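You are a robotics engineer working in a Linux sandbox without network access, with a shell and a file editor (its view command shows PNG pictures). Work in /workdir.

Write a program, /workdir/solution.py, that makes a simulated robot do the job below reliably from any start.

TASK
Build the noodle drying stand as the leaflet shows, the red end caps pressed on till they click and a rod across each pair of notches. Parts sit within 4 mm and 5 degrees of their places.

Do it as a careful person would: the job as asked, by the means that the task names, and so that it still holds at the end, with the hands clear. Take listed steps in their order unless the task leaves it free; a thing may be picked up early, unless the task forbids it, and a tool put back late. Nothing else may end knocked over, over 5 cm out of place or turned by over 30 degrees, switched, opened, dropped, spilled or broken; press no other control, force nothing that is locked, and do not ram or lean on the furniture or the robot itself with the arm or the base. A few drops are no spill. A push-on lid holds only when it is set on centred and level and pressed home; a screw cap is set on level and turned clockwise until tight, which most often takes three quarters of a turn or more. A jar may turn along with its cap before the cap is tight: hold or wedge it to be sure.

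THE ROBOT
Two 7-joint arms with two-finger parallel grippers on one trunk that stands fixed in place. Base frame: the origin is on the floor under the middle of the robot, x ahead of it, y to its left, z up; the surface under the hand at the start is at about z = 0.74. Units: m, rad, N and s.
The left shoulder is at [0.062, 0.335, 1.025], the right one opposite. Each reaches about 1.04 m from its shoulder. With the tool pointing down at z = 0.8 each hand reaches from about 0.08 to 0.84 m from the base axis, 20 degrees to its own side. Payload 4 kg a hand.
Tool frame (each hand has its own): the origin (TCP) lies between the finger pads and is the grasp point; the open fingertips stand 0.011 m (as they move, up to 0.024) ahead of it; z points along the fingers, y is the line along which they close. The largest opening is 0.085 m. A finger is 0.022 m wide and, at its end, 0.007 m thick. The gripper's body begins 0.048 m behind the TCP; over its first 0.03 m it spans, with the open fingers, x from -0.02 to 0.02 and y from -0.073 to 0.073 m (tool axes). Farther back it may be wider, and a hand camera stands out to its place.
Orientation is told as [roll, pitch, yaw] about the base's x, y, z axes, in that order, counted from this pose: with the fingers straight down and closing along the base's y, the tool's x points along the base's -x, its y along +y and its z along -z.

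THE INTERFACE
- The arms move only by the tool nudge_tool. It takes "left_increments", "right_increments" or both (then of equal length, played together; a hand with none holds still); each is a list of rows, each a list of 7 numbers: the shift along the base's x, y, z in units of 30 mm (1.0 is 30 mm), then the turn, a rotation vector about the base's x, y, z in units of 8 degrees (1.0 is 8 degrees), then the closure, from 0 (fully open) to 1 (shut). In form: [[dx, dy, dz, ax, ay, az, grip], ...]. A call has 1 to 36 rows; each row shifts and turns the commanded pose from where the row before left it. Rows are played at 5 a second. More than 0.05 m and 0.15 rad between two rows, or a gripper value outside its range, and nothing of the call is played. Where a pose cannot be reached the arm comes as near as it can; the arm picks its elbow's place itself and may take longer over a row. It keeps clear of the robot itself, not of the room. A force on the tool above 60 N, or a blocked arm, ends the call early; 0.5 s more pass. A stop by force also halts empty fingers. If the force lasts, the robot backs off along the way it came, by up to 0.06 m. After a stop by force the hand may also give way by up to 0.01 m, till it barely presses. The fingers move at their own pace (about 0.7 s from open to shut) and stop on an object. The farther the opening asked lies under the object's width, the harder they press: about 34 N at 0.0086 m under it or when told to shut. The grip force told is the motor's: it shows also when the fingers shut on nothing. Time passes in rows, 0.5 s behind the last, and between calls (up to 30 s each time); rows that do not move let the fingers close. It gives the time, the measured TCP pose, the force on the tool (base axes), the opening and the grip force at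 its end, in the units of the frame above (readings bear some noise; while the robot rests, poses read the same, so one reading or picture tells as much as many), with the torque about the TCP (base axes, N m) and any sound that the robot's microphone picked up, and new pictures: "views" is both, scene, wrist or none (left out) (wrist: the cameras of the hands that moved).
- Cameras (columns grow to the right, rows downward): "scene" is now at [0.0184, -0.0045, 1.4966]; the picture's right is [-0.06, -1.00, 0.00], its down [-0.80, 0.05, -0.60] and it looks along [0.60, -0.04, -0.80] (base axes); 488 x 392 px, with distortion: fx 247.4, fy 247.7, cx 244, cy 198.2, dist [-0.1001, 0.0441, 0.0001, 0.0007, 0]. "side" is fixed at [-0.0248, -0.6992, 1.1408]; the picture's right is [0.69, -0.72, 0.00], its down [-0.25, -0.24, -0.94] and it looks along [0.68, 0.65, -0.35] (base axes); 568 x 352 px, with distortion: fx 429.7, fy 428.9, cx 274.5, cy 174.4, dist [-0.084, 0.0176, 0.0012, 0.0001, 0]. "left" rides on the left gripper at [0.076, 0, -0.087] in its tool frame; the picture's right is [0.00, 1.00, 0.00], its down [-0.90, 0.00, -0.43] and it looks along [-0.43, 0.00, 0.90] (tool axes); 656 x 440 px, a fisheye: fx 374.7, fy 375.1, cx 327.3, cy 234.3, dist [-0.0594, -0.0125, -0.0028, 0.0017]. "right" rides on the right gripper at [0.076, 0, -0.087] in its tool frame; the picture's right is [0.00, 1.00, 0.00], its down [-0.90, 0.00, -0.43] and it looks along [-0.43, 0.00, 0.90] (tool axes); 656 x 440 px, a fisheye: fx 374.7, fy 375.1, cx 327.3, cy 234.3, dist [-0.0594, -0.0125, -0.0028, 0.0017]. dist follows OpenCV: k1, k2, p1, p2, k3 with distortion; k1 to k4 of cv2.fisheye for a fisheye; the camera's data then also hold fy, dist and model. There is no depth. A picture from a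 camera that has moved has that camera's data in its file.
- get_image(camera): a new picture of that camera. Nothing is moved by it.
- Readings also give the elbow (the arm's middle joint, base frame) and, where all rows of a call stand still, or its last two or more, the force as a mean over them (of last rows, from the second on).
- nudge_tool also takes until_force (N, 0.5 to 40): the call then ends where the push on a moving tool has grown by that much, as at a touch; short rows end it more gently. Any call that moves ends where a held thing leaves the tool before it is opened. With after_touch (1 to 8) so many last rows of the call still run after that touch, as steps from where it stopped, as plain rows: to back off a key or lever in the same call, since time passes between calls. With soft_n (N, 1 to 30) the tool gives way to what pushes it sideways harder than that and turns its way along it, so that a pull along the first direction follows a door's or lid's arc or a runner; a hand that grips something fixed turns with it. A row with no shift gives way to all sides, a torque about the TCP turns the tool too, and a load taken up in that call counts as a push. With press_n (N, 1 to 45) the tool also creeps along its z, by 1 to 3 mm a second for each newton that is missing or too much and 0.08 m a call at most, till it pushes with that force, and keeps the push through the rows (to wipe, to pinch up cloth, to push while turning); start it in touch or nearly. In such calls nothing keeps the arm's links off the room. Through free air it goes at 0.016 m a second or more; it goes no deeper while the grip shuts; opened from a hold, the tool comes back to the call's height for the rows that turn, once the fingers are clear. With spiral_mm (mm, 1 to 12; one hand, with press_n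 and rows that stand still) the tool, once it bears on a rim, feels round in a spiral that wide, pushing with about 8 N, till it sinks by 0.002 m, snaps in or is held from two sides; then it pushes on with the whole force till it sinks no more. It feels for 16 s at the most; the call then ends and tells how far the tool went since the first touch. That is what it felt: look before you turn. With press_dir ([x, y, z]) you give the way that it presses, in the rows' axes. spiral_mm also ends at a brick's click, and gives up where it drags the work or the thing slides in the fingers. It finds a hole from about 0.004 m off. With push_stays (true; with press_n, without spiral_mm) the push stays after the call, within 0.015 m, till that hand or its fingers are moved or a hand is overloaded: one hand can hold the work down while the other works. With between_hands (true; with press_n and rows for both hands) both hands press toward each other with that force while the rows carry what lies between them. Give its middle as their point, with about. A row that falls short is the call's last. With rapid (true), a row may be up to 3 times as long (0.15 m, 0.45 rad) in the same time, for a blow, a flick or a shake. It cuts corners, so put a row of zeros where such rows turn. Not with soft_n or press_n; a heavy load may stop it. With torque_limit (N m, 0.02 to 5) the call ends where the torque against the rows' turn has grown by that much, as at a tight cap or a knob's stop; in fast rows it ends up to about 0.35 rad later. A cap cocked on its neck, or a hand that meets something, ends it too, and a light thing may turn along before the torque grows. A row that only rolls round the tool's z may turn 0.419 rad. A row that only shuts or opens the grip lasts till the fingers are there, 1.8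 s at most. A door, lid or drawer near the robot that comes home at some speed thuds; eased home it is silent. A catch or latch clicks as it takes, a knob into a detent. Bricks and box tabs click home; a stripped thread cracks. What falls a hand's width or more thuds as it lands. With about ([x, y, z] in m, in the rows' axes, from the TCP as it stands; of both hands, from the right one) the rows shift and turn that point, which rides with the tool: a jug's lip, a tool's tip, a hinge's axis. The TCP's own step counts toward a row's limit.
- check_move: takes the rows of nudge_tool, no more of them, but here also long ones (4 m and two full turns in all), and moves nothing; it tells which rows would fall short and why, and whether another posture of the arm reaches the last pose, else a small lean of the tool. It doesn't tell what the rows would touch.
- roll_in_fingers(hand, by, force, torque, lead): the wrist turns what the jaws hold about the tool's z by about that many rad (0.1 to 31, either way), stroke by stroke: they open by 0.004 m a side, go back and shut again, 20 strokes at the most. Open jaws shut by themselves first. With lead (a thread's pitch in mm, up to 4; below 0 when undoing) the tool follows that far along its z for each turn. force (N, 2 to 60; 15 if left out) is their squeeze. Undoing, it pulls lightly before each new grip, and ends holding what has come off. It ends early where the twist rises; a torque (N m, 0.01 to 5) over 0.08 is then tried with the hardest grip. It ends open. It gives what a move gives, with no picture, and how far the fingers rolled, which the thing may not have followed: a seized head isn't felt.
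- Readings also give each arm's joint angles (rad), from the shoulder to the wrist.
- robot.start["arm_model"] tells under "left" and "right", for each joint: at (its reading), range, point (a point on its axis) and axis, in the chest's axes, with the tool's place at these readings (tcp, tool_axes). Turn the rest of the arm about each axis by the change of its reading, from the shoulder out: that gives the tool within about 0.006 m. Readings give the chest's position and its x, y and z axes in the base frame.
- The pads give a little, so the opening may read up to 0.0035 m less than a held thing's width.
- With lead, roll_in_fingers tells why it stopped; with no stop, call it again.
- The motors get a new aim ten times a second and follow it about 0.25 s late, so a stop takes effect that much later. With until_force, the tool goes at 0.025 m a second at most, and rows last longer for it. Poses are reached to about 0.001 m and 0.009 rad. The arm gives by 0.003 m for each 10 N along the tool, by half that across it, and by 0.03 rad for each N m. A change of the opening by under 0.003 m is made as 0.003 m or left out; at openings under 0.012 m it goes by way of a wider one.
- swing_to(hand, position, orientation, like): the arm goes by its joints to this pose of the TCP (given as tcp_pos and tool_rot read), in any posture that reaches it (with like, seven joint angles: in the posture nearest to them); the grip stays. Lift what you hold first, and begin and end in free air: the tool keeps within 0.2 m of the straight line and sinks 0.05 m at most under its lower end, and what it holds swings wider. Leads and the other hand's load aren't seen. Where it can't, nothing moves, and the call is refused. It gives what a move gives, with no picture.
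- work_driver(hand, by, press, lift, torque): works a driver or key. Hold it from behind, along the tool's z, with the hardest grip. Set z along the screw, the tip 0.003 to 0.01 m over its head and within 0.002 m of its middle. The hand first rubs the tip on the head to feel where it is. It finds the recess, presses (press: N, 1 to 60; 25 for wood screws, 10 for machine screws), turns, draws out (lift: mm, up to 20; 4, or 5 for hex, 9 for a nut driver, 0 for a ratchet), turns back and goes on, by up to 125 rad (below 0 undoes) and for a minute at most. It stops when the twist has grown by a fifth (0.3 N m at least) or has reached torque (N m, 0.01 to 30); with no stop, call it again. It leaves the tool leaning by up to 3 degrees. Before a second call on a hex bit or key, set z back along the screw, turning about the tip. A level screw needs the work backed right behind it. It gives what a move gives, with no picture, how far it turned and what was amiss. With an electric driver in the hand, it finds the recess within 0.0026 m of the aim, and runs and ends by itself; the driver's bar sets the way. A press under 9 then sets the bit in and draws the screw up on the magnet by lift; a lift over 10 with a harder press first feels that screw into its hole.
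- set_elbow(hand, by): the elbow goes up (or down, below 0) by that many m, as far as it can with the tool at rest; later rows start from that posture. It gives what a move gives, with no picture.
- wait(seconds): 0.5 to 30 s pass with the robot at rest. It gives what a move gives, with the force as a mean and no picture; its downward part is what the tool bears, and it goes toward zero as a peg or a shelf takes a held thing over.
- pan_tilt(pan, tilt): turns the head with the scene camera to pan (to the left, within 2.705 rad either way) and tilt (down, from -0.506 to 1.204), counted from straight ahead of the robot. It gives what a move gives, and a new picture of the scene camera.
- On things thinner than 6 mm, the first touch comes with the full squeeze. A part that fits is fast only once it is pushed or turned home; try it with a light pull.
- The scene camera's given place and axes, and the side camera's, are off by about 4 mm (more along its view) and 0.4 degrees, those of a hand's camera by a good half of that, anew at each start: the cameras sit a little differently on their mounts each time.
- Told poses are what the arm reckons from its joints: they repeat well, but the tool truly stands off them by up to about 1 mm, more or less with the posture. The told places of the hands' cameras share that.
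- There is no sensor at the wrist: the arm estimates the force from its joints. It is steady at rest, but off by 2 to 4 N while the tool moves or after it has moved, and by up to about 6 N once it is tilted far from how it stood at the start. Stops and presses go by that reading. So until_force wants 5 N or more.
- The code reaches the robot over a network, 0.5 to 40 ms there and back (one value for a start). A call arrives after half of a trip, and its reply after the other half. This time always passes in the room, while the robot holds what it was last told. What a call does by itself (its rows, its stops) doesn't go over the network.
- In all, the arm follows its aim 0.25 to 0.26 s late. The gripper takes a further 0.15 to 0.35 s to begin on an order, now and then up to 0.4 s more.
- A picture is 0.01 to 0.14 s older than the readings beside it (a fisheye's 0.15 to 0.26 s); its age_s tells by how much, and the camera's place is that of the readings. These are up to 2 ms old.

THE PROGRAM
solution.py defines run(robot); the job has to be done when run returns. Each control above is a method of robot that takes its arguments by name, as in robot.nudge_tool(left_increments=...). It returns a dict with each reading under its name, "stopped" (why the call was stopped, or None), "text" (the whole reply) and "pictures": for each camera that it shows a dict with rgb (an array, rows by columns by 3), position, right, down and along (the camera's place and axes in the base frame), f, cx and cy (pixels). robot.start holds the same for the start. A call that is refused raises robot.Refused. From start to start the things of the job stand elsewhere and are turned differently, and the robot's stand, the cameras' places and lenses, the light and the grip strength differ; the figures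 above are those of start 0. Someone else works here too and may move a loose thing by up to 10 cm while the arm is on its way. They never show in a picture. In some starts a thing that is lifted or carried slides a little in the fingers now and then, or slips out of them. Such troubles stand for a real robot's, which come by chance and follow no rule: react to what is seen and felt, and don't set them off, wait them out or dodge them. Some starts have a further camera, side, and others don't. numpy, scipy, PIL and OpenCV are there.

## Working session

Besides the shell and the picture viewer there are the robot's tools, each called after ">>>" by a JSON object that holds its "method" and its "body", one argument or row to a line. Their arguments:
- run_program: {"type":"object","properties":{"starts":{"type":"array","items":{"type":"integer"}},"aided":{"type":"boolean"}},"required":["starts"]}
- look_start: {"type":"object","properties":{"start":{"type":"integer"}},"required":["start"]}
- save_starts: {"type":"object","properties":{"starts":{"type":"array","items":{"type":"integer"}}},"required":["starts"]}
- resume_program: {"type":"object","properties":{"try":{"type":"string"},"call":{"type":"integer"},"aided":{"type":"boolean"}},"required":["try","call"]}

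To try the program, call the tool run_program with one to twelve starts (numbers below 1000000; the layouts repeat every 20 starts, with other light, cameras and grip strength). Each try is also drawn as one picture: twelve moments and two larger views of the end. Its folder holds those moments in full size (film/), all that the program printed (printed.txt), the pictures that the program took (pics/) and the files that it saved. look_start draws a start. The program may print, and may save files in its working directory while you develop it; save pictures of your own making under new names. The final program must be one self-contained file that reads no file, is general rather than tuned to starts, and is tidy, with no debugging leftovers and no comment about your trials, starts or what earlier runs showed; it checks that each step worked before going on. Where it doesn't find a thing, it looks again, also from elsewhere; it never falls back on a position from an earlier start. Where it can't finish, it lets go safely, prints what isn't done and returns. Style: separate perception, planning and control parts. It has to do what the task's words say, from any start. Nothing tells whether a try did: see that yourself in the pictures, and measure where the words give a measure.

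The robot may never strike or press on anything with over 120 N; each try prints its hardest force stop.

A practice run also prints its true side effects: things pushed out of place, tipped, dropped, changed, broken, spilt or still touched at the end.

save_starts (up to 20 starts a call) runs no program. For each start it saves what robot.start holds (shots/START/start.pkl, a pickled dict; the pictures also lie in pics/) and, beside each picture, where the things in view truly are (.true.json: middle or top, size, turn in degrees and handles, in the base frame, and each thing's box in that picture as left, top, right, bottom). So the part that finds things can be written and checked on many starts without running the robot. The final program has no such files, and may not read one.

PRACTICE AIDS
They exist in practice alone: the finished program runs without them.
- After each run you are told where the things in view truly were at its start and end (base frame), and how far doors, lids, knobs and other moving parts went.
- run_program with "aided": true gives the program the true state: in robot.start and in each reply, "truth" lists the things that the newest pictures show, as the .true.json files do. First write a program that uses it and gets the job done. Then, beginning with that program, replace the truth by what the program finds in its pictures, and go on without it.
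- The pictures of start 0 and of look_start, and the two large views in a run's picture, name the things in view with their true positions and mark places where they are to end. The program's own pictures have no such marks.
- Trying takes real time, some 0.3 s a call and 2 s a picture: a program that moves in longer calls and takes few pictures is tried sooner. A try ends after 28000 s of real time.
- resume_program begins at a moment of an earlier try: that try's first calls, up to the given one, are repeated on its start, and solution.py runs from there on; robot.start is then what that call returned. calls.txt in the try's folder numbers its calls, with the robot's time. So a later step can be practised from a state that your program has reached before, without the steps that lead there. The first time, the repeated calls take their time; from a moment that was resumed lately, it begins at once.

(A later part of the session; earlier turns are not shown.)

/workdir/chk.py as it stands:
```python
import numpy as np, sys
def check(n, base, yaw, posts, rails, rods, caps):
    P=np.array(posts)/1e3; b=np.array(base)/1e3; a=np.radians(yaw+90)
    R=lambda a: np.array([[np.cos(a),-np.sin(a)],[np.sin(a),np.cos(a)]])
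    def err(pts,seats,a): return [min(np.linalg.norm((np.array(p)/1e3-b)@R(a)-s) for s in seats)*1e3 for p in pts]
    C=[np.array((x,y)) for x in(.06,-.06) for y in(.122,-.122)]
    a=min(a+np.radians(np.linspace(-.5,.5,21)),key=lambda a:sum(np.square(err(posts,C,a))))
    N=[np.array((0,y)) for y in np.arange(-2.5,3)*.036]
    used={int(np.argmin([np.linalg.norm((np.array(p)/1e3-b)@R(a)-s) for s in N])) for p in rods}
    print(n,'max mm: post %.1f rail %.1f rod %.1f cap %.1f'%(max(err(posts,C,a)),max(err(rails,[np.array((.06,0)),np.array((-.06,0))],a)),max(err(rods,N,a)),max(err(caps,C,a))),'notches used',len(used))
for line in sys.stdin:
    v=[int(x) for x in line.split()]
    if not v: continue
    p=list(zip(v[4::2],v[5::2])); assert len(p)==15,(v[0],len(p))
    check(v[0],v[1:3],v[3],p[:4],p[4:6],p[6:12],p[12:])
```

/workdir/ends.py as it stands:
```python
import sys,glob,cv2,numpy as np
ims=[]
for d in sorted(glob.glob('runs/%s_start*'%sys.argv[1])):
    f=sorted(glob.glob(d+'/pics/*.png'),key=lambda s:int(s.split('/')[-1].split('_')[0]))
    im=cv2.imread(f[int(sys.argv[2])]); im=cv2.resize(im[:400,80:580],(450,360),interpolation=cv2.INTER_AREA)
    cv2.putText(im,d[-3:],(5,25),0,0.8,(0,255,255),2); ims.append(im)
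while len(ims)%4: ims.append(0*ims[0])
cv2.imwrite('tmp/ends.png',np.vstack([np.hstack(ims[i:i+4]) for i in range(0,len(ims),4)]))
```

View /workdir/tmp/ends_a.png

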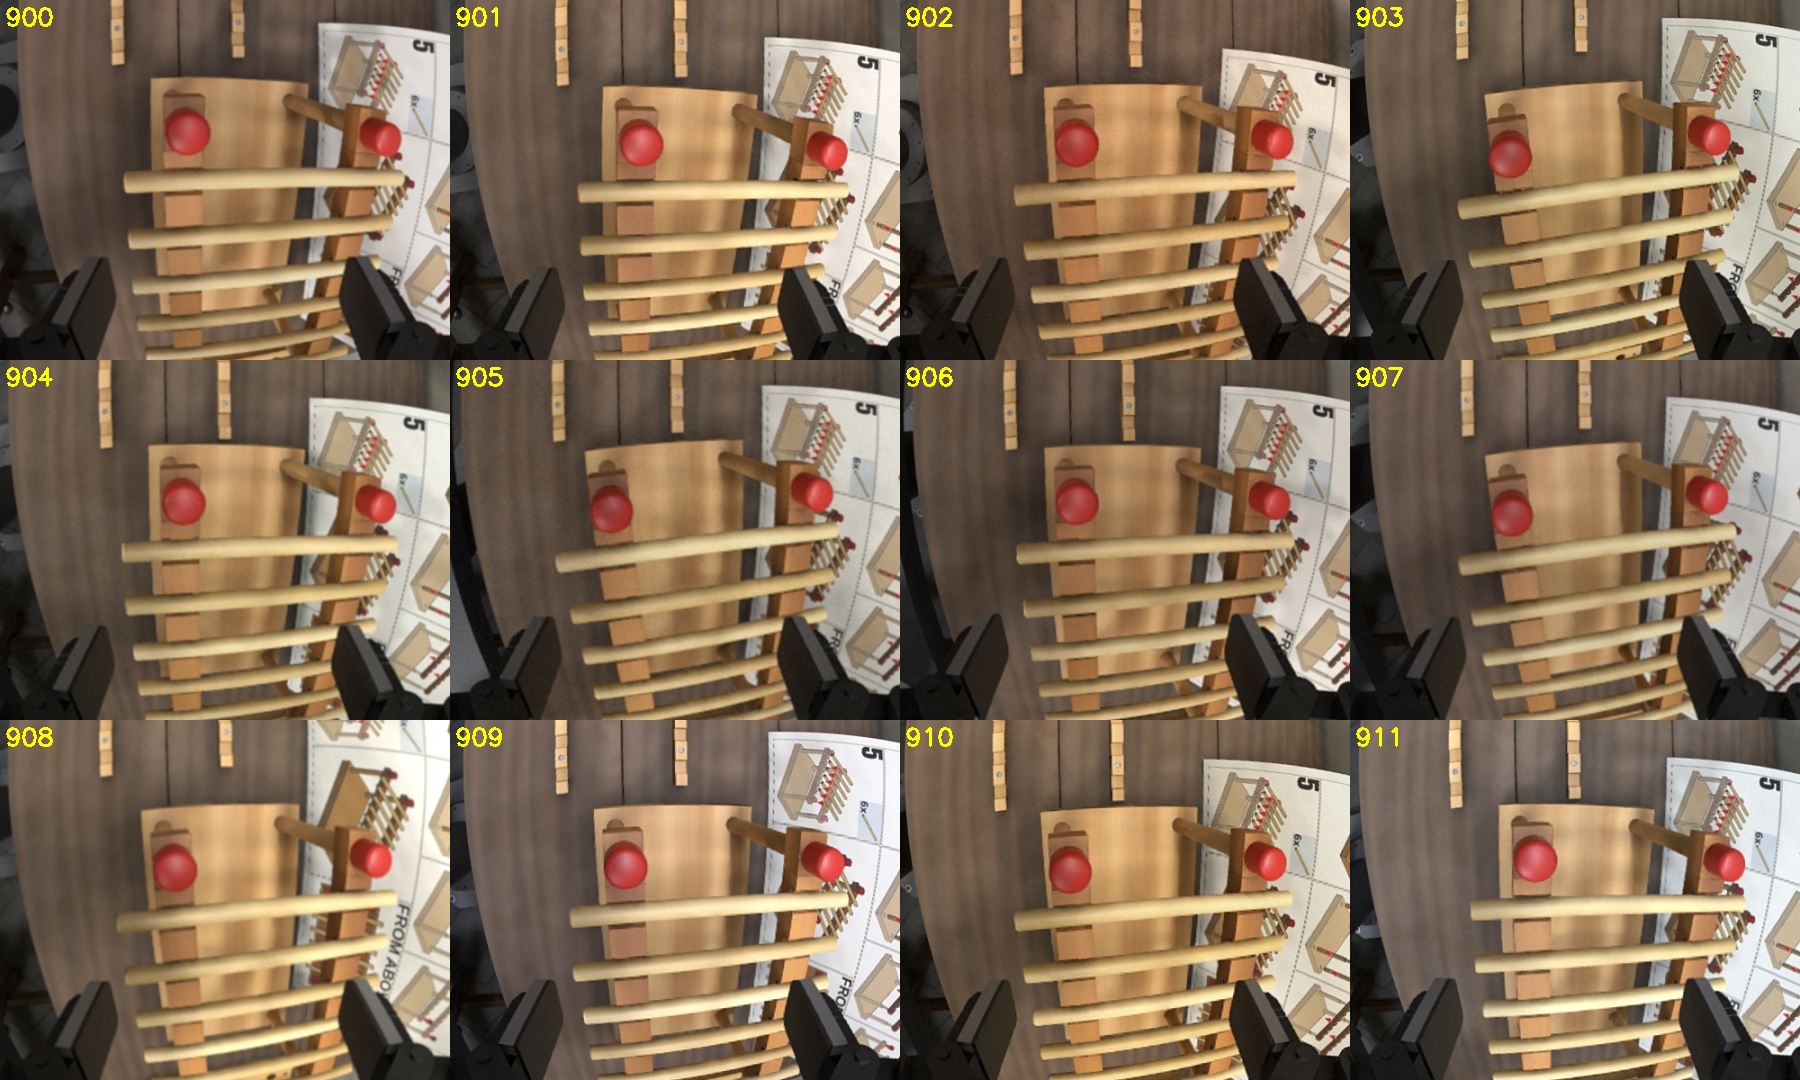

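View /workdir/tmp/ends_b.png

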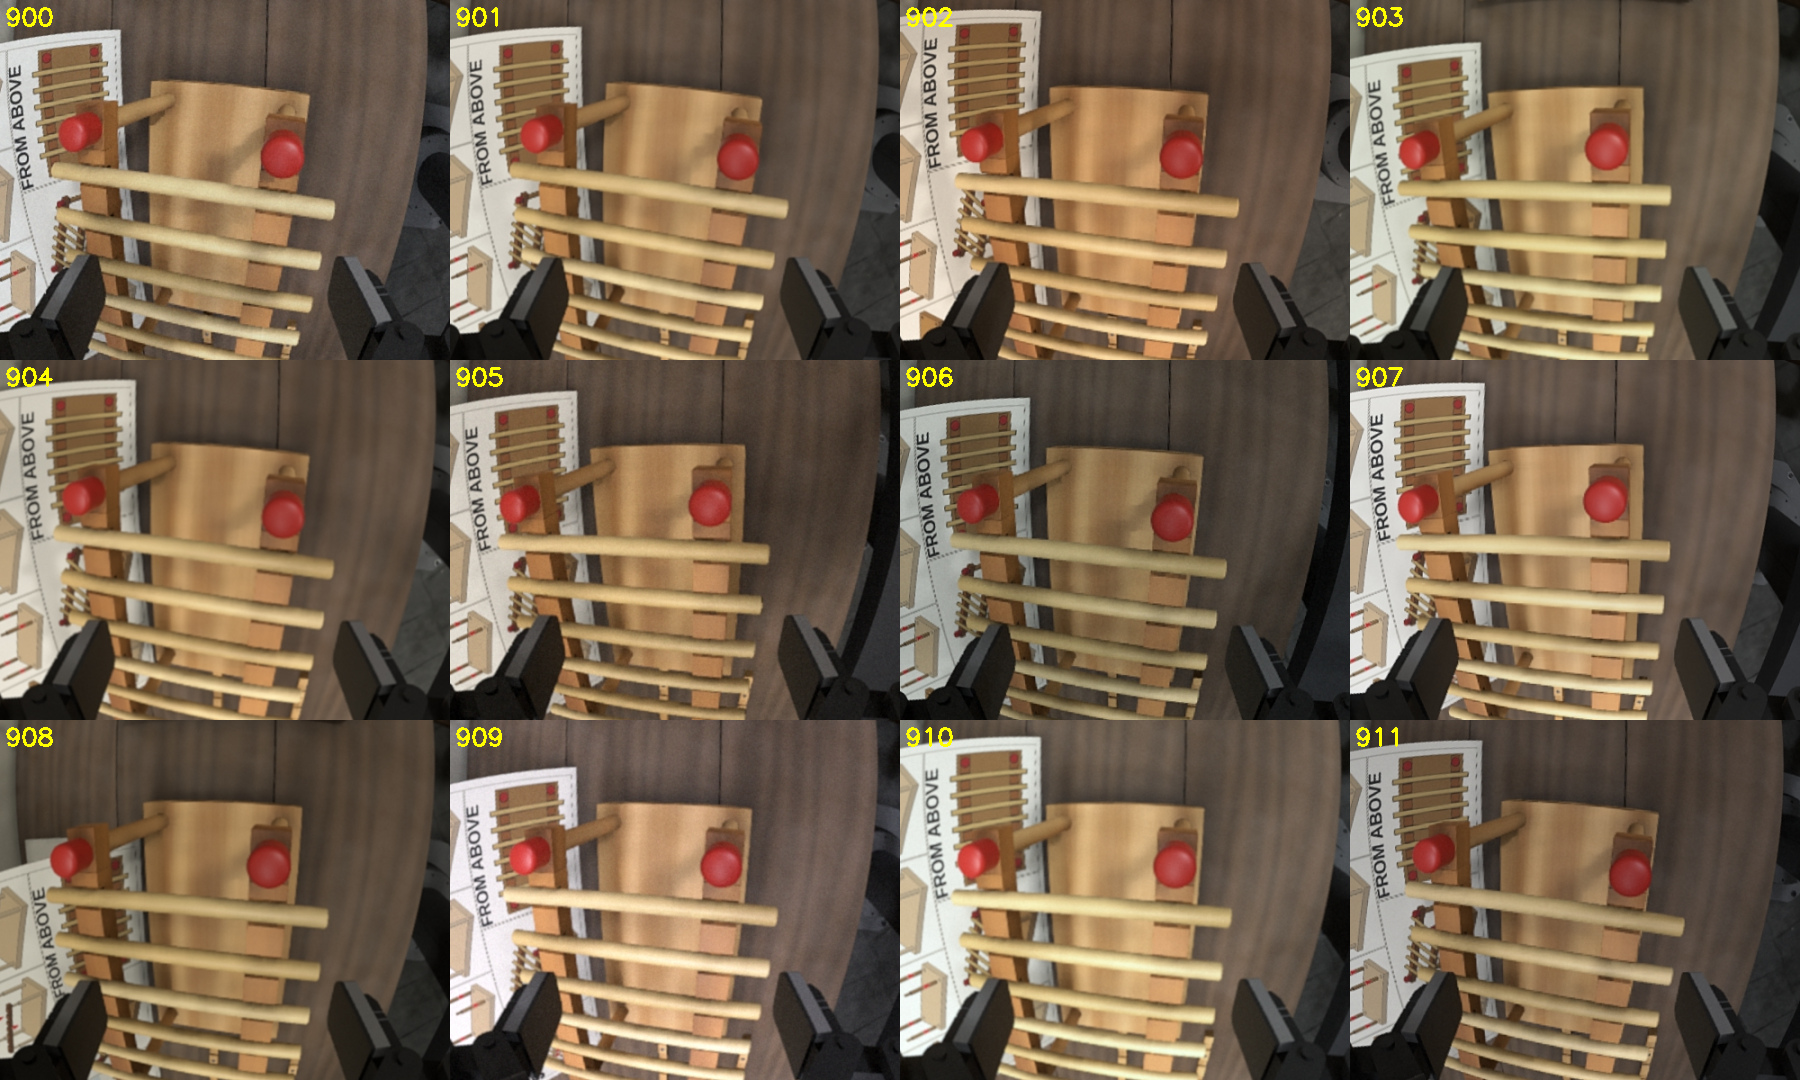

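>>> {"method": "run_program", "body": {
  "starts": [912,913,914,915,916,917,918,919]
}}

```text
start 912: the program ran to its end; ended at 606 s after 385 calls; force stops 0; side effects: none; picture: runs/044_start912/film.png
truly, at the start (base frame, m): wooden base middle [0.483, -0.122, 0.755], turned -95.0 degrees; post middle [0.558, -0.387, 0.831], turned -90.0 degrees; post middle [0.503, -0.387, 0.831], turned -90.0 degrees; post middle [0.448, -0.387, 0.831], turned -90.0 degrees; post middle [0.393, -0.387, 0.831], turned -90.0 degrees; notched rail middle [0.33, -0.089, 0.75], turned -92.0 degrees; notched rail middle [0.285, -0.054, 0.75], turned 90.0 degrees; noodle rod middle [0.429, 0.082, 0.758], turned -90.0 degrees; noodle rod middle [0.433, 0.12, 0.758], turned -90.0 degrees; noodle rod middle [0.433, 0.156, 0.758], turned -90.0 degrees; noodle rod middle [0.433, 0.19, 0.758], turned -90.0 degrees; noodle rod middle [0.433, 0.228, 0.758], turned -90.0 degrees; noodle rod middle [0.484, 0.315, 0.746], turned -100.0 degrees; red end cap middle [0.636, -0.364, 0.751], turned -41.0 degrees; red end cap middle [0.545, -0.315, 0.751], turned -102.0 degrees; red end cap middle [0.462, -0.306, 0.751], turned -105.0 degrees
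truly, at the end (base frame, m): wooden base middle [0.483, -0.122, 0.755], turned -95.0 degrees; post middle [0.533, -0.249, 0.836], turned -94.0 degrees; post middle [0.553, -0.006, 0.836], turned -94.0 degrees; post middle [0.433, 0.004, 0.836], turned -94.0 degrees; post middle [0.413, -0.239, 0.836], turned -95.0 degrees; notched rail middle [0.423, -0.117, 0.905], turned -94.0 degrees; notched rail middle [0.543, -0.128, 0.905], turned 85.0 degrees; noodle rod middle [0.476, -0.213, 0.913], turned -95.0 degrees; noodle rod middle [0.487, -0.069, 0.913], turned -95.0 degrees; noodle rod middle [0.49, -0.033, 0.913], turned -95.0 degrees; noodle rod middle [0.484, -0.105, 0.913], turned -95.0 degrees; noodle rod middle [0.481, -0.141, 0.913], turned -95.0 degrees; noodle rod middle [0.478, -0.176, 0.913], turned 85.0 degrees; red end cap middle [0.433, 0.004, 0.926], turned 14.0 degrees; red end cap middle [0.533, -0.249, 0.926], turned -106.0 degrees; red end cap middle [0.553, -0.006, 0.926], turned -110.0 degrees
The stand is built.

start 913: the program ran to its end; ended at 612 s after 372 calls; force stops 0; side effects: none; picture: runs/044_start913/film.png
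truly, at the start (base frame, m): wooden base middle [0.594, 0.005, 0.755], turned -89.0 degrees; post middle [0.658, -0.287, 0.831], turned -90.0 degrees; post middle [0.603, -0.287, 0.831], turned -90.0 degrees; post middle [0.548, -0.287, 0.831], turned -90.0 degrees; post middle [0.493, -0.287, 0.831], turned -90.0 degrees; notched rail middle [0.462, -0.052, 0.75], turned -96.0 degrees; notched rail middle [0.4, 0.01, 0.75], turned -90.0 degrees; noodle rod middle [0.533, 0.184, 0.758], turned -90.0 degrees; noodle rod middle [0.533, 0.22, 0.758], turned -90.0 degrees; noodle rod middle [0.602, 0.255, 0.758], turned -93.0 degrees; noodle rod middle [0.533, 0.29, 0.758], turned -90.0 degrees; noodle rod middle [0.533, 0.328, 0.758], turned -90.0 degrees; noodle rod middle [0.622, 0.401, 0.746], turned -88.0 degrees; red end cap middle [0.631, -0.223, 0.751], turned 122.0 degrees; red end cap middle [0.53, -0.19, 0.751], turned -70.0 degrees; red end cap middle [0.439, -0.231, 0.751], turned 2.0 degrees
truly, at the end (base frame, m): wooden base middle [0.594, 0.005, 0.755], turned -89.0 degrees; post middle [0.536, -0.118, 0.836], turned -88.0 degrees; post middle [0.531, 0.126, 0.836], turned -88.0 degrees; post middle [0.652, 0.128, 0.836], turned -89.0 degrees; post middle [0.657, -0.116, 0.836], turned -87.0 degrees; notched rail middle [0.654, 0.007, 0.905], turned 91.0 degrees; notched rail middle [0.534, 0.004, 0.905], turned -89.0 degrees; noodle rod middle [0.593, 0.096, 0.913], turned -89.0 degrees; noodle rod middle [0.593, 0.06, 0.913], turned -89.0 degrees; noodle rod middle [0.594, 0.024, 0.913], turned -89.0 degrees; noodle rod middle [0.594, -0.013, 0.913], turned -89.0 degrees; noodle rod middle [0.594, -0.048, 0.913], turned -89.0 degrees; noodle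 rod middle [0.595, -0.084, 0.913], turned -89.0 degrees; red end cap middle [0.657, -0.116, 0.926], turned 123.0 degrees; red end cap middle [0.531, 0.126, 0.926], turned -69.0 degrees; red end cap middle [0.536, -0.118, 0.926], turned -26.0 degrees
The stand is built.

start 914: the program ran to its end; ended at 611 s after 384 calls; force stops 0; side effects: none; picture: runs/044_start914/film.png
truly, at the start (base frame, m): wooden base middle [0.483, 0.003, 0.755], turned -90.0 degrees; post middle [0.558, -0.287, 0.831], turned -90.0 degrees; post middle [0.503, -0.287, 0.831], turned -90.0 degrees; post middle [0.448, -0.287, 0.831], turned -90.0 degrees; post middle [0.393, -0.287, 0.831], turned -90.0 degrees; notched rail middle [0.356, 0.001, 0.75], turned -87.0 degrees; notched rail middle [0.296, 0.028, 0.75], turned -93.0 degrees; noodle rod middle [0.433, 0.184, 0.758], turned -90.0 degrees; noodle rod middle [0.455, 0.22, 0.758], turned -89.0 degrees; noodle rod middle [0.433, 0.256, 0.758], turned -90.0 degrees; noodle rod middle [0.433, 0.29, 0.758], turned -90.0 degrees; noodle rod middle [0.454, 0.326, 0.758], turned -91.0 degrees; noodle rod middle [0.454, 0.395, 0.746], turned -90.0 degrees; red end cap middle [0.513, -0.332, 0.751], turned 124.0 degrees; red end cap middle [0.486, -0.218, 0.751], turned -114.0 degrees; red end cap middle [0.347, -0.179, 0.751], turned 86.0 degrees
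truly, at the end (base frame, m): wooden base middle [0.483, 0.003, 0.755], turned -90.0 degrees; post middle [0.543, -0.119, 0.836], turned -90.0 degrees; post middle [0.543, 0.125, 0.836], turned -90.0 degrees; post middle [0.423, 0.125, 0.836], turned -90.0 degrees; post middle [0.423, -0.119, 0.836], turned -89.0 degrees; notched rail middle [0.543, 0.003, 0.905], turned -90.0 degrees; notched rail middle [0.422, 0.003, 0.905], turned -90.0 degrees; noodle rod middle [0.483, 0.093, 0.913], turned -90.0 degrees; noodle rod middle [0.481, 0.057, 0.913], turned -90.0 degrees; noodle rod middle [0.483, 0.021, 0.913], turned -90.0 degrees; noodle rod middle [0.483, -0.015, 0.913], turned -90.0 degrees; noodle rod middle [0.483, -0.051, 0.913], turned 90.0 degrees; noodle rod middle [0.483, -0.087, 0.913], turned -90.0 degrees; red end cap middle [0.543, 0.125, 0.926], turned 124.0 degrees; red end cap middle [0.423, 0.125, 0.926], turned -114.0 degrees; red end cap middle [0.543, -0.119, 0.926], turned 85.0 degrees
The stand is built.

start 915: the program ran to its end; ended at 601 s after 384 calls; force stops 0; side effects: none; picture: runs/044_start915/film.png
truly, at the start (base frame, m): wooden base middle [0.481, -0.137, 0.755], turned -89.0 degrees; post middle [0.558, -0.437, 0.831], turned -90.0 degrees; post middle [0.503, -0.437, 0.831], turned -90.0 degrees; post middle [0.448, -0.437, 0.831], turned -90.0 degrees; post middle [0.393, -0.437, 0.831], turned -90.0 degrees; notched rail middle [0.353, -0.27, 0.75], turned -90.0 degrees; notched rail middle [0.3, -0.069, 0.75], turned -85.0 degrees; noodle rod middle [0.433, 0.034, 0.758], turned -90.0 degrees; noodle rod middle [0.447, 0.07, 0.758], turned -91.0 degrees; noodle rod middle [0.433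, 0.106, 0.758], turned -90.0 degrees; noodle rod middle [0.433, 0.14, 0.758], turned -90.0 degrees; noodle rod middle [0.433, 0.178, 0.758], turned -90.0 degrees; noodle rod middle [0.372, 0.24, 0.746], turned -91.0 degrees; red end cap middle [0.671, -0.414, 0.751], turned -97.0 degrees; red end cap middle [0.514, -0.346, 0.751], turned 87.0 degrees; red end cap middle [0.433, -0.373, 0.751], turned 14.0 degrees
truly, at the end (base frame, m): wooden base middle [0.481, -0.137, 0.755], turned -89.0 degrees; post middle [0.543, -0.257, 0.836], turned -88.0 degrees; post middle [0.538, -0.014, 0.836], turned -89.0 degrees; post middle [0.418, -0.017, 0.836], turned -89.0 degrees; post middle [0.423, -0.26, 0.836], turned -89.0 degrees; notched rail middle [0.421, -0.139, 0.905], turned -89.0 degrees; notched rail middle [0.541, -0.136, 0.905], turned -89.0 degrees; noodle rod middle [0.48, -0.083, 0.913], turned -89.0 degrees; noodle rod middle [0.48, -0.12, 0.913], turned -89.0 degrees; noodle rod middle [0.481, -0.155, 0.913], turned -89.0 degrees; noodle rod middle [0.481, -0.191, 0.913], turned -88.0 degrees; noodle rod middle [0.483, -0.227, 0.913], turned -89.0 degrees; noodle rod middle [0.479, -0.047, 0.913], turned -88.0 degrees; red end cap middle [0.424, -0.26, 0.928], turned -96.0 degrees; red end cap middle [0.538, -0.014, 0.926], turned 58.0 degrees; red end cap middle [0.418, -0.017, 0.926], turned -15.0 degrees
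The stand is built.

start 916: the program ran to its end; ended at 689 s after 423 calls; force stops 0; side effects: none; picture: runs/044_start916/film.png
truly, at the start (base frame, m): wooden base middle [0.535, 0.058, 0.755], turned -89.0 degrees; post middle [0.608, -0.237, 0.831], turned -90.0 degrees; post middle [0.553, -0.237, 0.831], turned -90.0 degrees; post middle [0.498, -0.237, 0.831], turned -90.0 degrees; post middle [0.443, -0.237, 0.831], turned -90.0 degrees; notched rail middle [0.426, 0.058, 0.75], turned -90.0 degrees; notched rail middle [0.361, 0.034, 0.75], turned -87.0 degrees; noodle rod middle [0.483, 0.234, 0.758], turned -90.0 degrees; noodle rod middle [0.483, 0.27, 0.758], turned -90.0 degrees; noodle rod middle [0.501, 0.306, 0.758], turned -89.0 degrees; noodle rod middle [0.483, 0.34, 0.758], turned -90.0 degrees; noodle rod middle [0.483, 0.378, 0.758], turned -90.0 degrees; noodle rod middle [0.494, 0.44, 0.746], turned -90.0 degrees; red end cap middle [0.755, -0.286, 0.751], turned 168.0 degrees; red end cap middle [0.535, -0.152, 0.751], turned 104.0 degrees; red end cap middle [0.472, -0.14, 0.751], turned -100.0 degrees
truly, at the end (base frame, m): wooden base middle [0.535, 0.058, 0.755], turned -89.0 degrees; post middle [0.477, -0.065, 0.836], turned -89.0 degrees; post middle [0.593, 0.182, 0.836], turned -75.0 degrees; post middle [0.597, -0.063, 0.836], turned -89.0 degrees; post middle [0.473, 0.179, 0.836], turned -89.0 degrees; notched rail middle [0.475, 0.058, 0.905], turned -89.0 degrees; notched rail middle [0.596, 0.06, 0.905], turned -89.0 degrees; noodle rod middle [0.535, 0.149, 0.913], turned -89.0 degrees; noodle rod middle [0.535, 0.112, 0.913], turned -89.0 degrees; noodle rod middle [0.536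, 0.077, 0.913], turned -89.0 degrees; noodle rod middle [0.536, 0.041, 0.913], turned -89.0 degrees; noodle rod middle [0.536, 0.004, 0.913], turned -89.0 degrees; noodle rod middle [0.537, -0.032, 0.913], turned -89.0 degrees; red end cap middle [0.598, -0.063, 0.928], turned -161.0 degrees; red end cap middle [0.473, 0.179, 0.926], turned -166.0 degrees; red end cap middle [0.477, -0.064, 0.926], turned -129.0 degrees
The stand is built.

start 917: the program ran to its end; ended at 753 s after 450 calls; force stops 0; side effects: none; picture: runs/044_start917/film.png
truly, at the start (base frame, m): wooden base middle [0.48, -0.143, 0.755], turned 90.0 degrees; post middle [0.558, -0.437, 0.831], turned -90.0 degrees; post middle [0.503, -0.437, 0.831], turned -90.0 degrees; post middle [0.448, -0.437, 0.831], turned -90.0 degrees; post middle [0.393, -0.437, 0.831], turned -90.0 degrees; notched rail middle [0.36, -0.134, 0.75], turned 95.0 degrees; notched rail middle [0.298, -0.181, 0.75], turned -88.0 degrees; noodle rod middle [0.433, 0.034, 0.758], turned -90.0 degrees; noodle rod middle [0.433, 0.07, 0.758], turned -90.0 degrees; noodle rod middle [0.433, 0.106, 0.758], turned -90.0 degrees; noodle rod middle [0.433, 0.14, 0.758], turned -90.0 degrees; noodle rod middle [0.49, 0.179, 0.758], turned -89.0 degrees; noodle rod middle [0.537, 0.246, 0.746], turned -95.0 degrees; red end cap middle [0.529, -0.315, 0.751], turned 97.0 degrees; red end cap middle [0.525, -0.363, 0.751], turned -148.0 degrees; red end cap middle [0.369, -0.308, 0.751], turned -103.0 degrees
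truly, at the end (base frame, m): wooden base middle [0.48, -0.143, 0.755], turned 90.0 degrees; post middle [0.539, -0.265, 0.836], turned -99.0 degrees; post middle [0.54, -0.021, 0.836], turned -90.0 degrees; post middle [0.42, -0.02, 0.836], turned -66.0 degrees; post middle [0.419, -0.264, 0.836], turned -91.0 degrees; notched rail middle [0.54, -0.142, 0.905], turned 90.0 degrees; notched rail middle [0.419, -0.142, 0.905], turned -90.0 degrees; noodle rod middle [0.48, -0.052, 0.913], turned -91.0 degrees; noodle rod middle [0.481, -0.089, 0.913], turned -90.0 degrees; noodle rod middle [0.48, -0.124, 0.913], turned -91.0 degrees; noodle rod middle [0.48, -0.16, 0.913], turned -90.0 degrees; noodle rod middle [0.479, -0.196, 0.913], turned -90.0 degrees; noodle rod middle [0.479, -0.232, 0.913], turned -90.0 degrees; red end cap middle [0.42, -0.02, 0.928], turned 97.0 degrees; red end cap middle [0.54, -0.021, 0.926], turned -148.0 degrees; red end cap middle [0.419, -0.264, 0.926], turned -104.0 degrees
Looking again: a post slipped out of the fingers.
Looking again: a rod has shifted in the fingers.
The stand is built.

start 918: the program ran to its end; ended at 669 s after 383 calls; force stops 0; side effects: none; picture: runs/044_start918/film.png
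truly, at the start (base frame, m): wooden base middle [0.44, -0.144, 0.755], turned -88.0 degrees; post middle [0.508, -0.437, 0.831], turned -90.0 degrees; post middle [0.453, -0.437, 0.831], turned -90.0 degrees; post middle [0.398, -0.437, 0.831], turned -90.0 degrees; post middle [0.343, -0.437, 0.831], turned -90.0 degrees; notched rail middle [0.31, -0.133, 0.75], turned -90.0 degrees; notched rail middle [0.262, -0.164, 0.75], turned -94.0 degrees; noodle rod middle [0.383, 0.034, 0.758], turned -90.0 degrees; noodle rod middle [0.383, 0.07, 0.758], turned -90.0 degrees; noodle rod middle [0.383, 0.106, 0.758], turned -90.0 degrees; noodle rod middle [0.383, 0.14, 0.758], turned -90.0 degrees; noodle rod middle [0.383, 0.178, 0.758], turned -90.0 degrees; noodle rod middle [0.471, 0.25, 0.746], turned -105.0 degrees; red end cap middle [0.597, -0.403, 0.751], turned -103.0 degrees; red end cap middle [0.401, -0.349, 0.751], turned 160.0 degrees; red end cap middle [0.35, -0.336, 0.751], turned -93.0 degrees
truly, at the end (base frame, m): wooden base middle [0.44, -0.144, 0.755], turned -88.0 degrees; post middle [0.496, -0.02, 0.836], turned -89.0 degrees; post middle [0.376, -0.024, 0.836], turned -88.0 degrees; post middle [0.503, -0.264, 0.836], turned -88.0 degrees; post middle [0.383, -0.268, 0.836], turned -88.0 degrees; notched rail middle [0.38, -0.146, 0.905], turned -88.0 degrees; notched rail middle [0.499, -0.143, 0.905], turned -88.0 degrees; noodle rod middle [0.439, -0.127, 0.913], turned -88.0 degrees; noodle rod middle [0.441, -0.199, 0.913], turned -88.0 degrees; noodle rod middle [0.437, -0.055, 0.913], turned -88.0 degrees; noodle rod middle [0.438, -0.091, 0.913], turned -88.0 degrees; noodle rod middle [0.44, -0.163, 0.913], turned -88.0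 degrees; noodle rod middle [0.442, -0.234, 0.913], turned -88.0 degrees; red end cap middle [0.376, -0.024, 0.926], turned -100.0 degrees; red end cap middle [0.496, -0.02, 0.926], turned 102.0 degrees; red end cap middle [0.503, -0.265, 0.926], turned -122.0 degrees
The stand is built.

start 919: the program ran to its end; ended at 592 s after 382 calls; force stops 0; side effects: none; picture: runs/044_start919/film.png
truly, at the start (base frame, m): wooden base middle [0.581, -0.108, 0.755], turned -86.0 degrees; post middle [0.658, -0.387, 0.831], turned -90.0 degrees; post middle [0.603, -0.387, 0.831], turned -90.0 degrees; post middle [0.548, -0.387, 0.831], turned -90.0 degrees; post middle [0.493, -0.387, 0.831], turned -90.0 degrees; notched rail middle [0.457, -0.097, 0.75], turned -87.0 degrees; notched rail middle [0.393, -0.082, 0.75], turned -86.0 degrees; noodle rod middle [0.535, 0.083, 0.758], turned -91.0 degrees; noodle rod middle [0.533, 0.12, 0.758], turned -90.0 degrees; noodle rod middle [0.533, 0.156, 0.758], turned -90.0 degrees; noodle rod middle [0.533, 0.19, 0.758], turned -90.0 degrees; noodle rod middle [0.533, 0.228, 0.758], turned -90.0 degrees; noodle rod middle [0.509, 0.303, 0.746], turned -92.0 degrees; red end cap middle [0.746, -0.414, 0.751], turned 140.0 degrees; red end cap middle [0.589, -0.312, 0.751], turned 131.0 degrees; red end cap middle [0.456, -0.266, 0.751], turned 177.0 degrees
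truly, at the end (base frame, m): wooden base middle [0.581, -0.108, 0.755], turned -86.0 degrees; post middle [0.53, -0.234, 0.836], turned -84.0 degrees; post middle [0.649, -0.225, 0.836], turned -84.0 degrees; post middle [0.513, 0.01, 0.836], turned -85.0 degrees; post middle [0.632, 0.018, 0.836], turned -85.0 degrees; notched rail middle [0.641, -0.104, 0.905], turned -86.0 degrees; notched rail middle [0.521, -0.112, 0.905], turned -86.0 degrees; noodle rod middle [0.577, -0.054, 0.913], turned -86.0 degrees; noodle rod middle [0.575, -0.018, 0.913], turned -86.0 degrees; noodle rod middle [0.579, -0.089, 0.913], turned -86.0 degrees; noodle rod middle [0.582, -0.126, 0.913], turned -86.0 degrees; noodle rod middle [0.587, -0.197, 0.913], turned -86.0 degrees; noodle rod middle [0.584, -0.162, 0.913], turned -86.0 degrees; red end cap middle [0.53, -0.234, 0.926], turned 173.0 degrees; red end cap middle [0.513, 0.01, 0.926], turned 136.0 degrees; red end cap middle [0.649, -0.225, 0.926], turned -155.0 degrees
The stand is built.
```

```bash
cd /workdir && python chk.py <<'E'
912 483 -122 -95 533 -249 553 -6 433 4 413 -239 423 -117 543 -128 476 -213 487 -69 490 -33 484 -105 481 -141 478 -176 433 4 533 -249 553 -6
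913 594 5 -89 536 -118 531 126 652 128 657 -116 654 7 534 4 593 96 593 60 594 24 594 -13 594 -48 595 -84 657 -116 531 126 536 -118
914 483 3 -90 543 -119 543 125 423 125 423 -119 543 3 422 3 483 93 481 57 483 21 483 -15 483 -51 483 -87 543 125 423 125 543 -119
915 481 -137 -89 543 -257 538 -14 418 -17 423 -260 421 -139 541 -136 480 -83 480 -120 481 -155 481 -191 483 -227 479 -47 424 -260 538 -14 418 -17
916 535 58 -89 477 -65 593 182 597 -63 473 179 475 58 596 60 535 149 535 112 536 77 536 41 536 4 537 -32 598 -63 473 179 477 -64
917 480 -143 -90 539 -265 540 -21 420 -20 419 -264 540 -142 419 -142 480 -52 481 -89 480 -124 480 -160 479 -196 479 -232 420 -20 540 -21 419 -264
918 440 -144 -88 496 -20 376 -24 503 -264 383 -268 380 -146 499 -143 439 -127 441 -199 437 -55 438 -91 440 -163 442 -234 376 -24 496 -20 503 -265
919 581 -108 -86 530 -234 649 -225 513 10 632 18 641 -104 521 -112 577 -54 575 -18 579 -89 582 -126 587 -197 584 -162 530 -234 513 10 649 -225
E
python ends.py 044 -10 && cp tmp/ends.png tmp/ends_a.png; python ends.py 044 -5 && cp tmp/ends.png tmp/ends_b.png
python -c "
import cv2,numpy as np
cv2.imwrite('tmp/ends.png',np.vstack([cv2.imread('tmp/ends_a.png'),cv2.imread('tmp/ends_b.png')]))"
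cmp solution.py tmp/solution_v9.py && echo "solution = v9"
grep -nE "open\(|imwrite|imread|pickle|truth|np\.load|np\.save|TODO|debug" solution.py; grep -nE "^(import|from) " solution.py; grep -n "clicked\|\"click" solution.py; ls runs/044_start917; head -5 runs/044_start917/calls.txt | cut -c1-200
```

```text
912 max mm: post 0.7 rail 1.1 rod 1.4 cap 0.7 notches used 6
913 max mm: post 0.6 rail 0.8 rod 1.5 cap 0.6 notches used 6
914 max mm: post 0.0 rail 1.0 rod 2.0 cap 0.0 notches used 6
915 max mm: post 0.9 rail 0.7 rod 1.2 cap 0.8 notches used 6
916 max mm: post 1.0 rail 1.4 rod 1.9 cap 1.0 notches used 6
917 max mm: post 0.9 rail 1.3 rod 1.2 cap 0.9 notches used 6
918 max mm: post 0.7 rail 1.2 rod 1.2 cap 1.0 notches used 6
919 max mm: post 0.6 rail 0.2 rod 1.3 cap 0.6 notches used 6
solution = v9
6:import functools
7:import itertools
9:import cv2
10:import numpy as np
11:from scipy.spatial import Delaunay, cKDTree
12:from scipy.spatial.transform import Rotation
1:"""Build the noodle drying stand: posts, rails, clicked caps, rods.
1727:        self.opening, self.load, self.clicked = FULL_OPENING, None, False
1760:        self.clicked |= any(line.startswith("heard") and ("snap" in line or "click" in line)
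1890:        self.clicked = set()
1978:        self.clicked &= set(self.bench.stand.filled)
2202:        arm.clicked = False
2213:        if arm.clicked and kind == "cap":
2214:            self.clicked.add(seat)
2232:        arm.clicked, arm.way_back = False, [0.03 * UP]
2235:            if not arm.clicked:
2238:        if not arm.clicked:
2240:        self.clicked.add(seat)
2246:        return [seat for seat in ORDER if seat not in filled or seat[0] == "cap" and seat not in self.clicked]
calls.txt
film
film.png
pics
printed.txt
solution.py
1 3.5 s nudge_tool
2 11.3 s nudge_tool
3 12.4 s nudge_tool
4 13.3 s nudge_tool
5 14.4 s pan_tilt
```

View /workdir/tmp/ends.png

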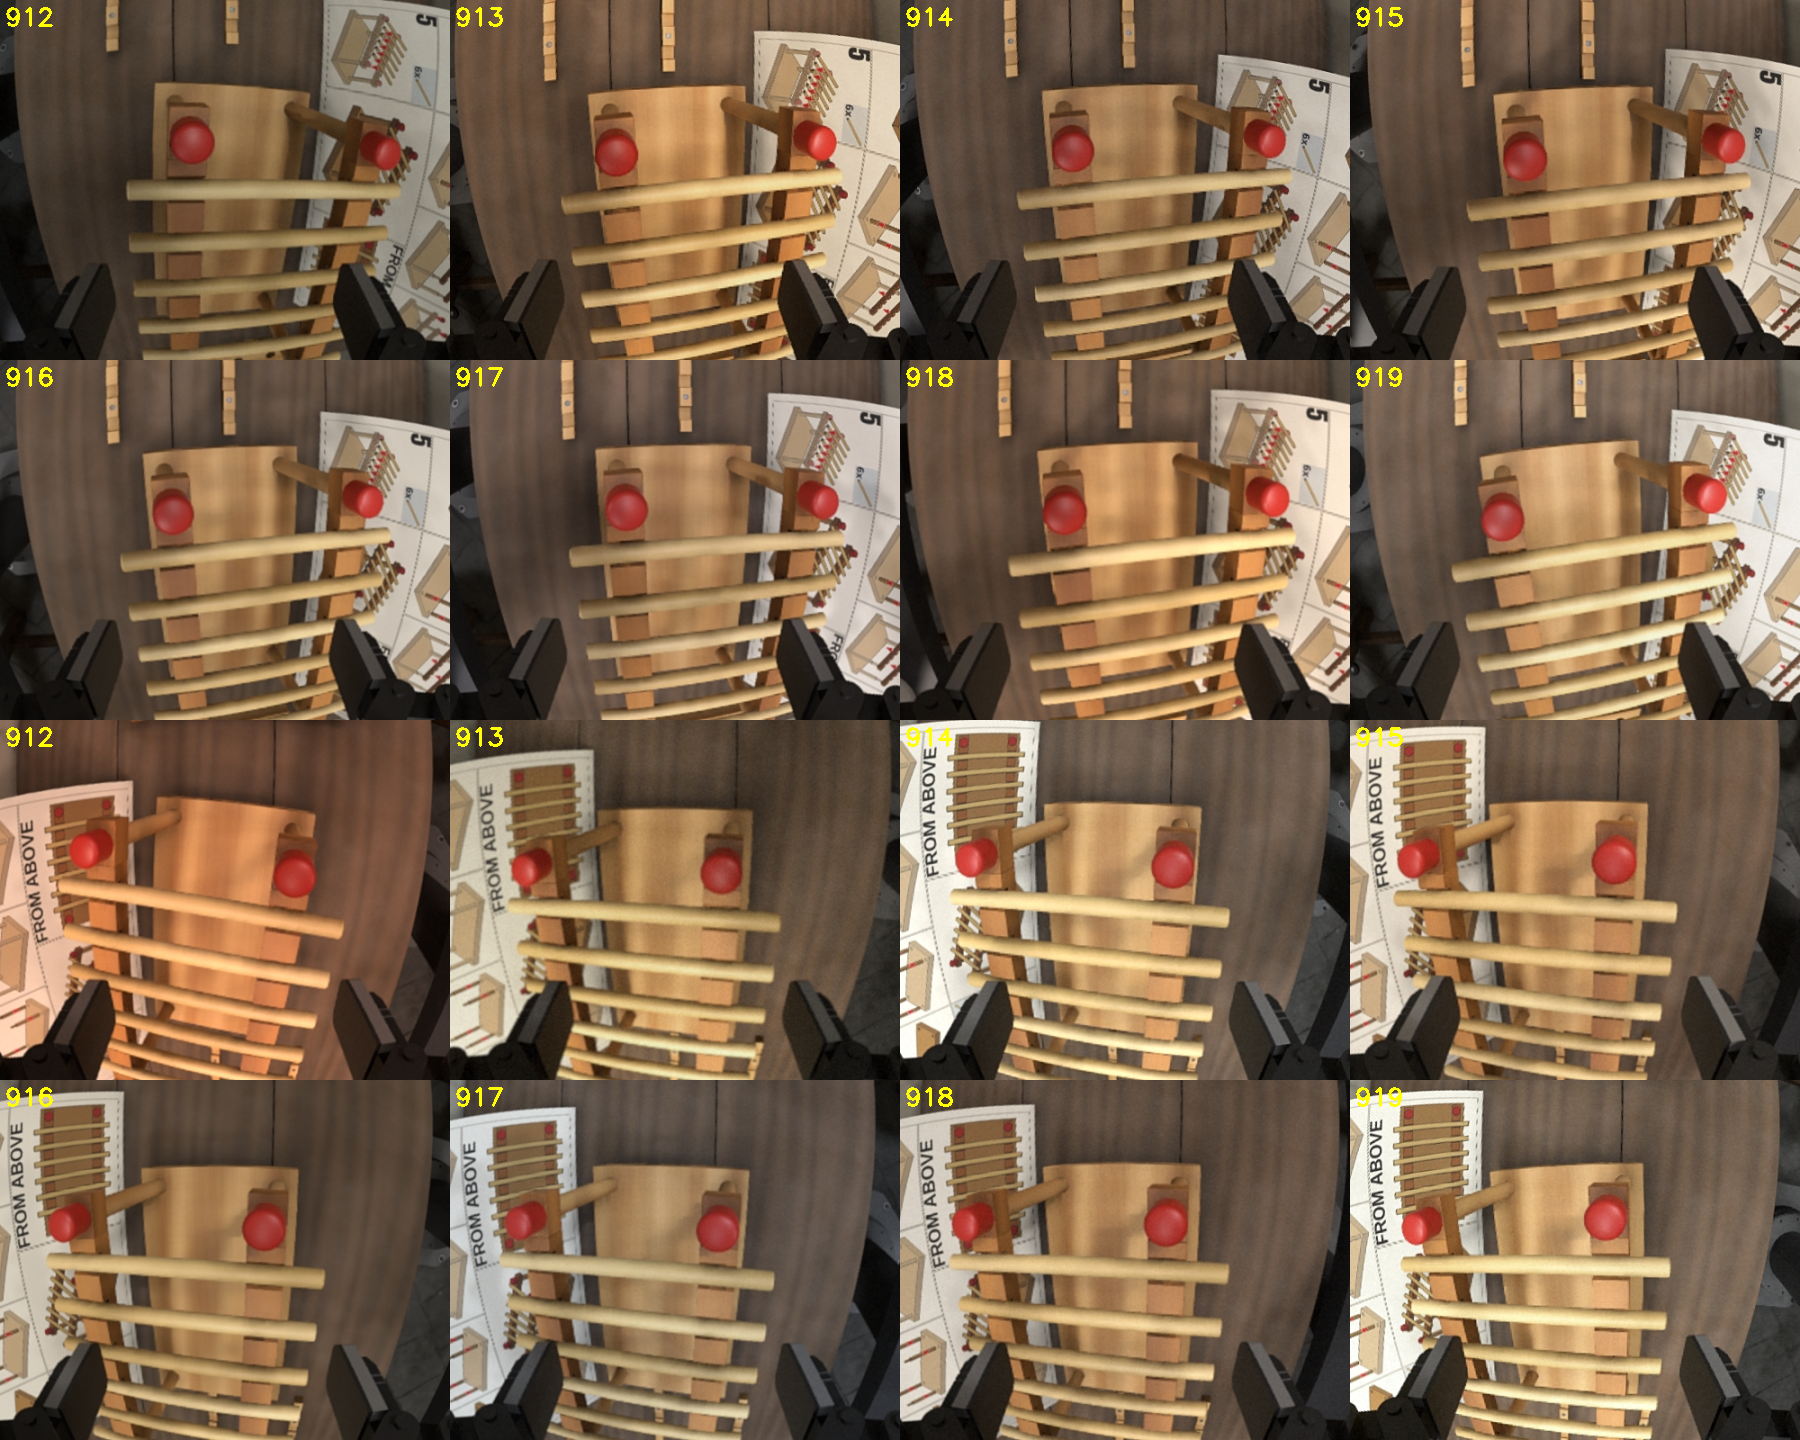

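View /workdir/runs/044_start917/film.png

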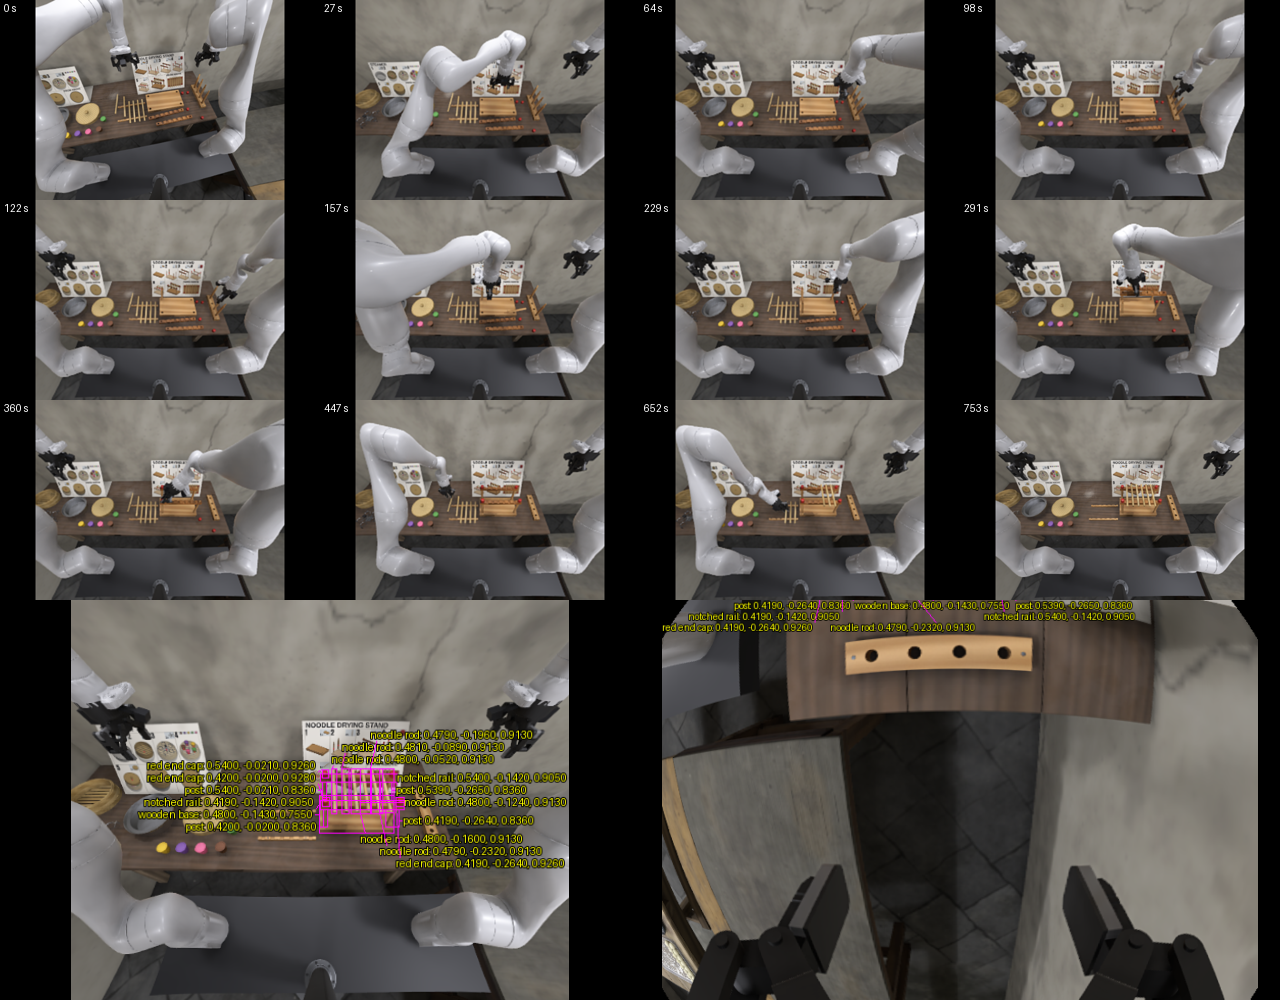

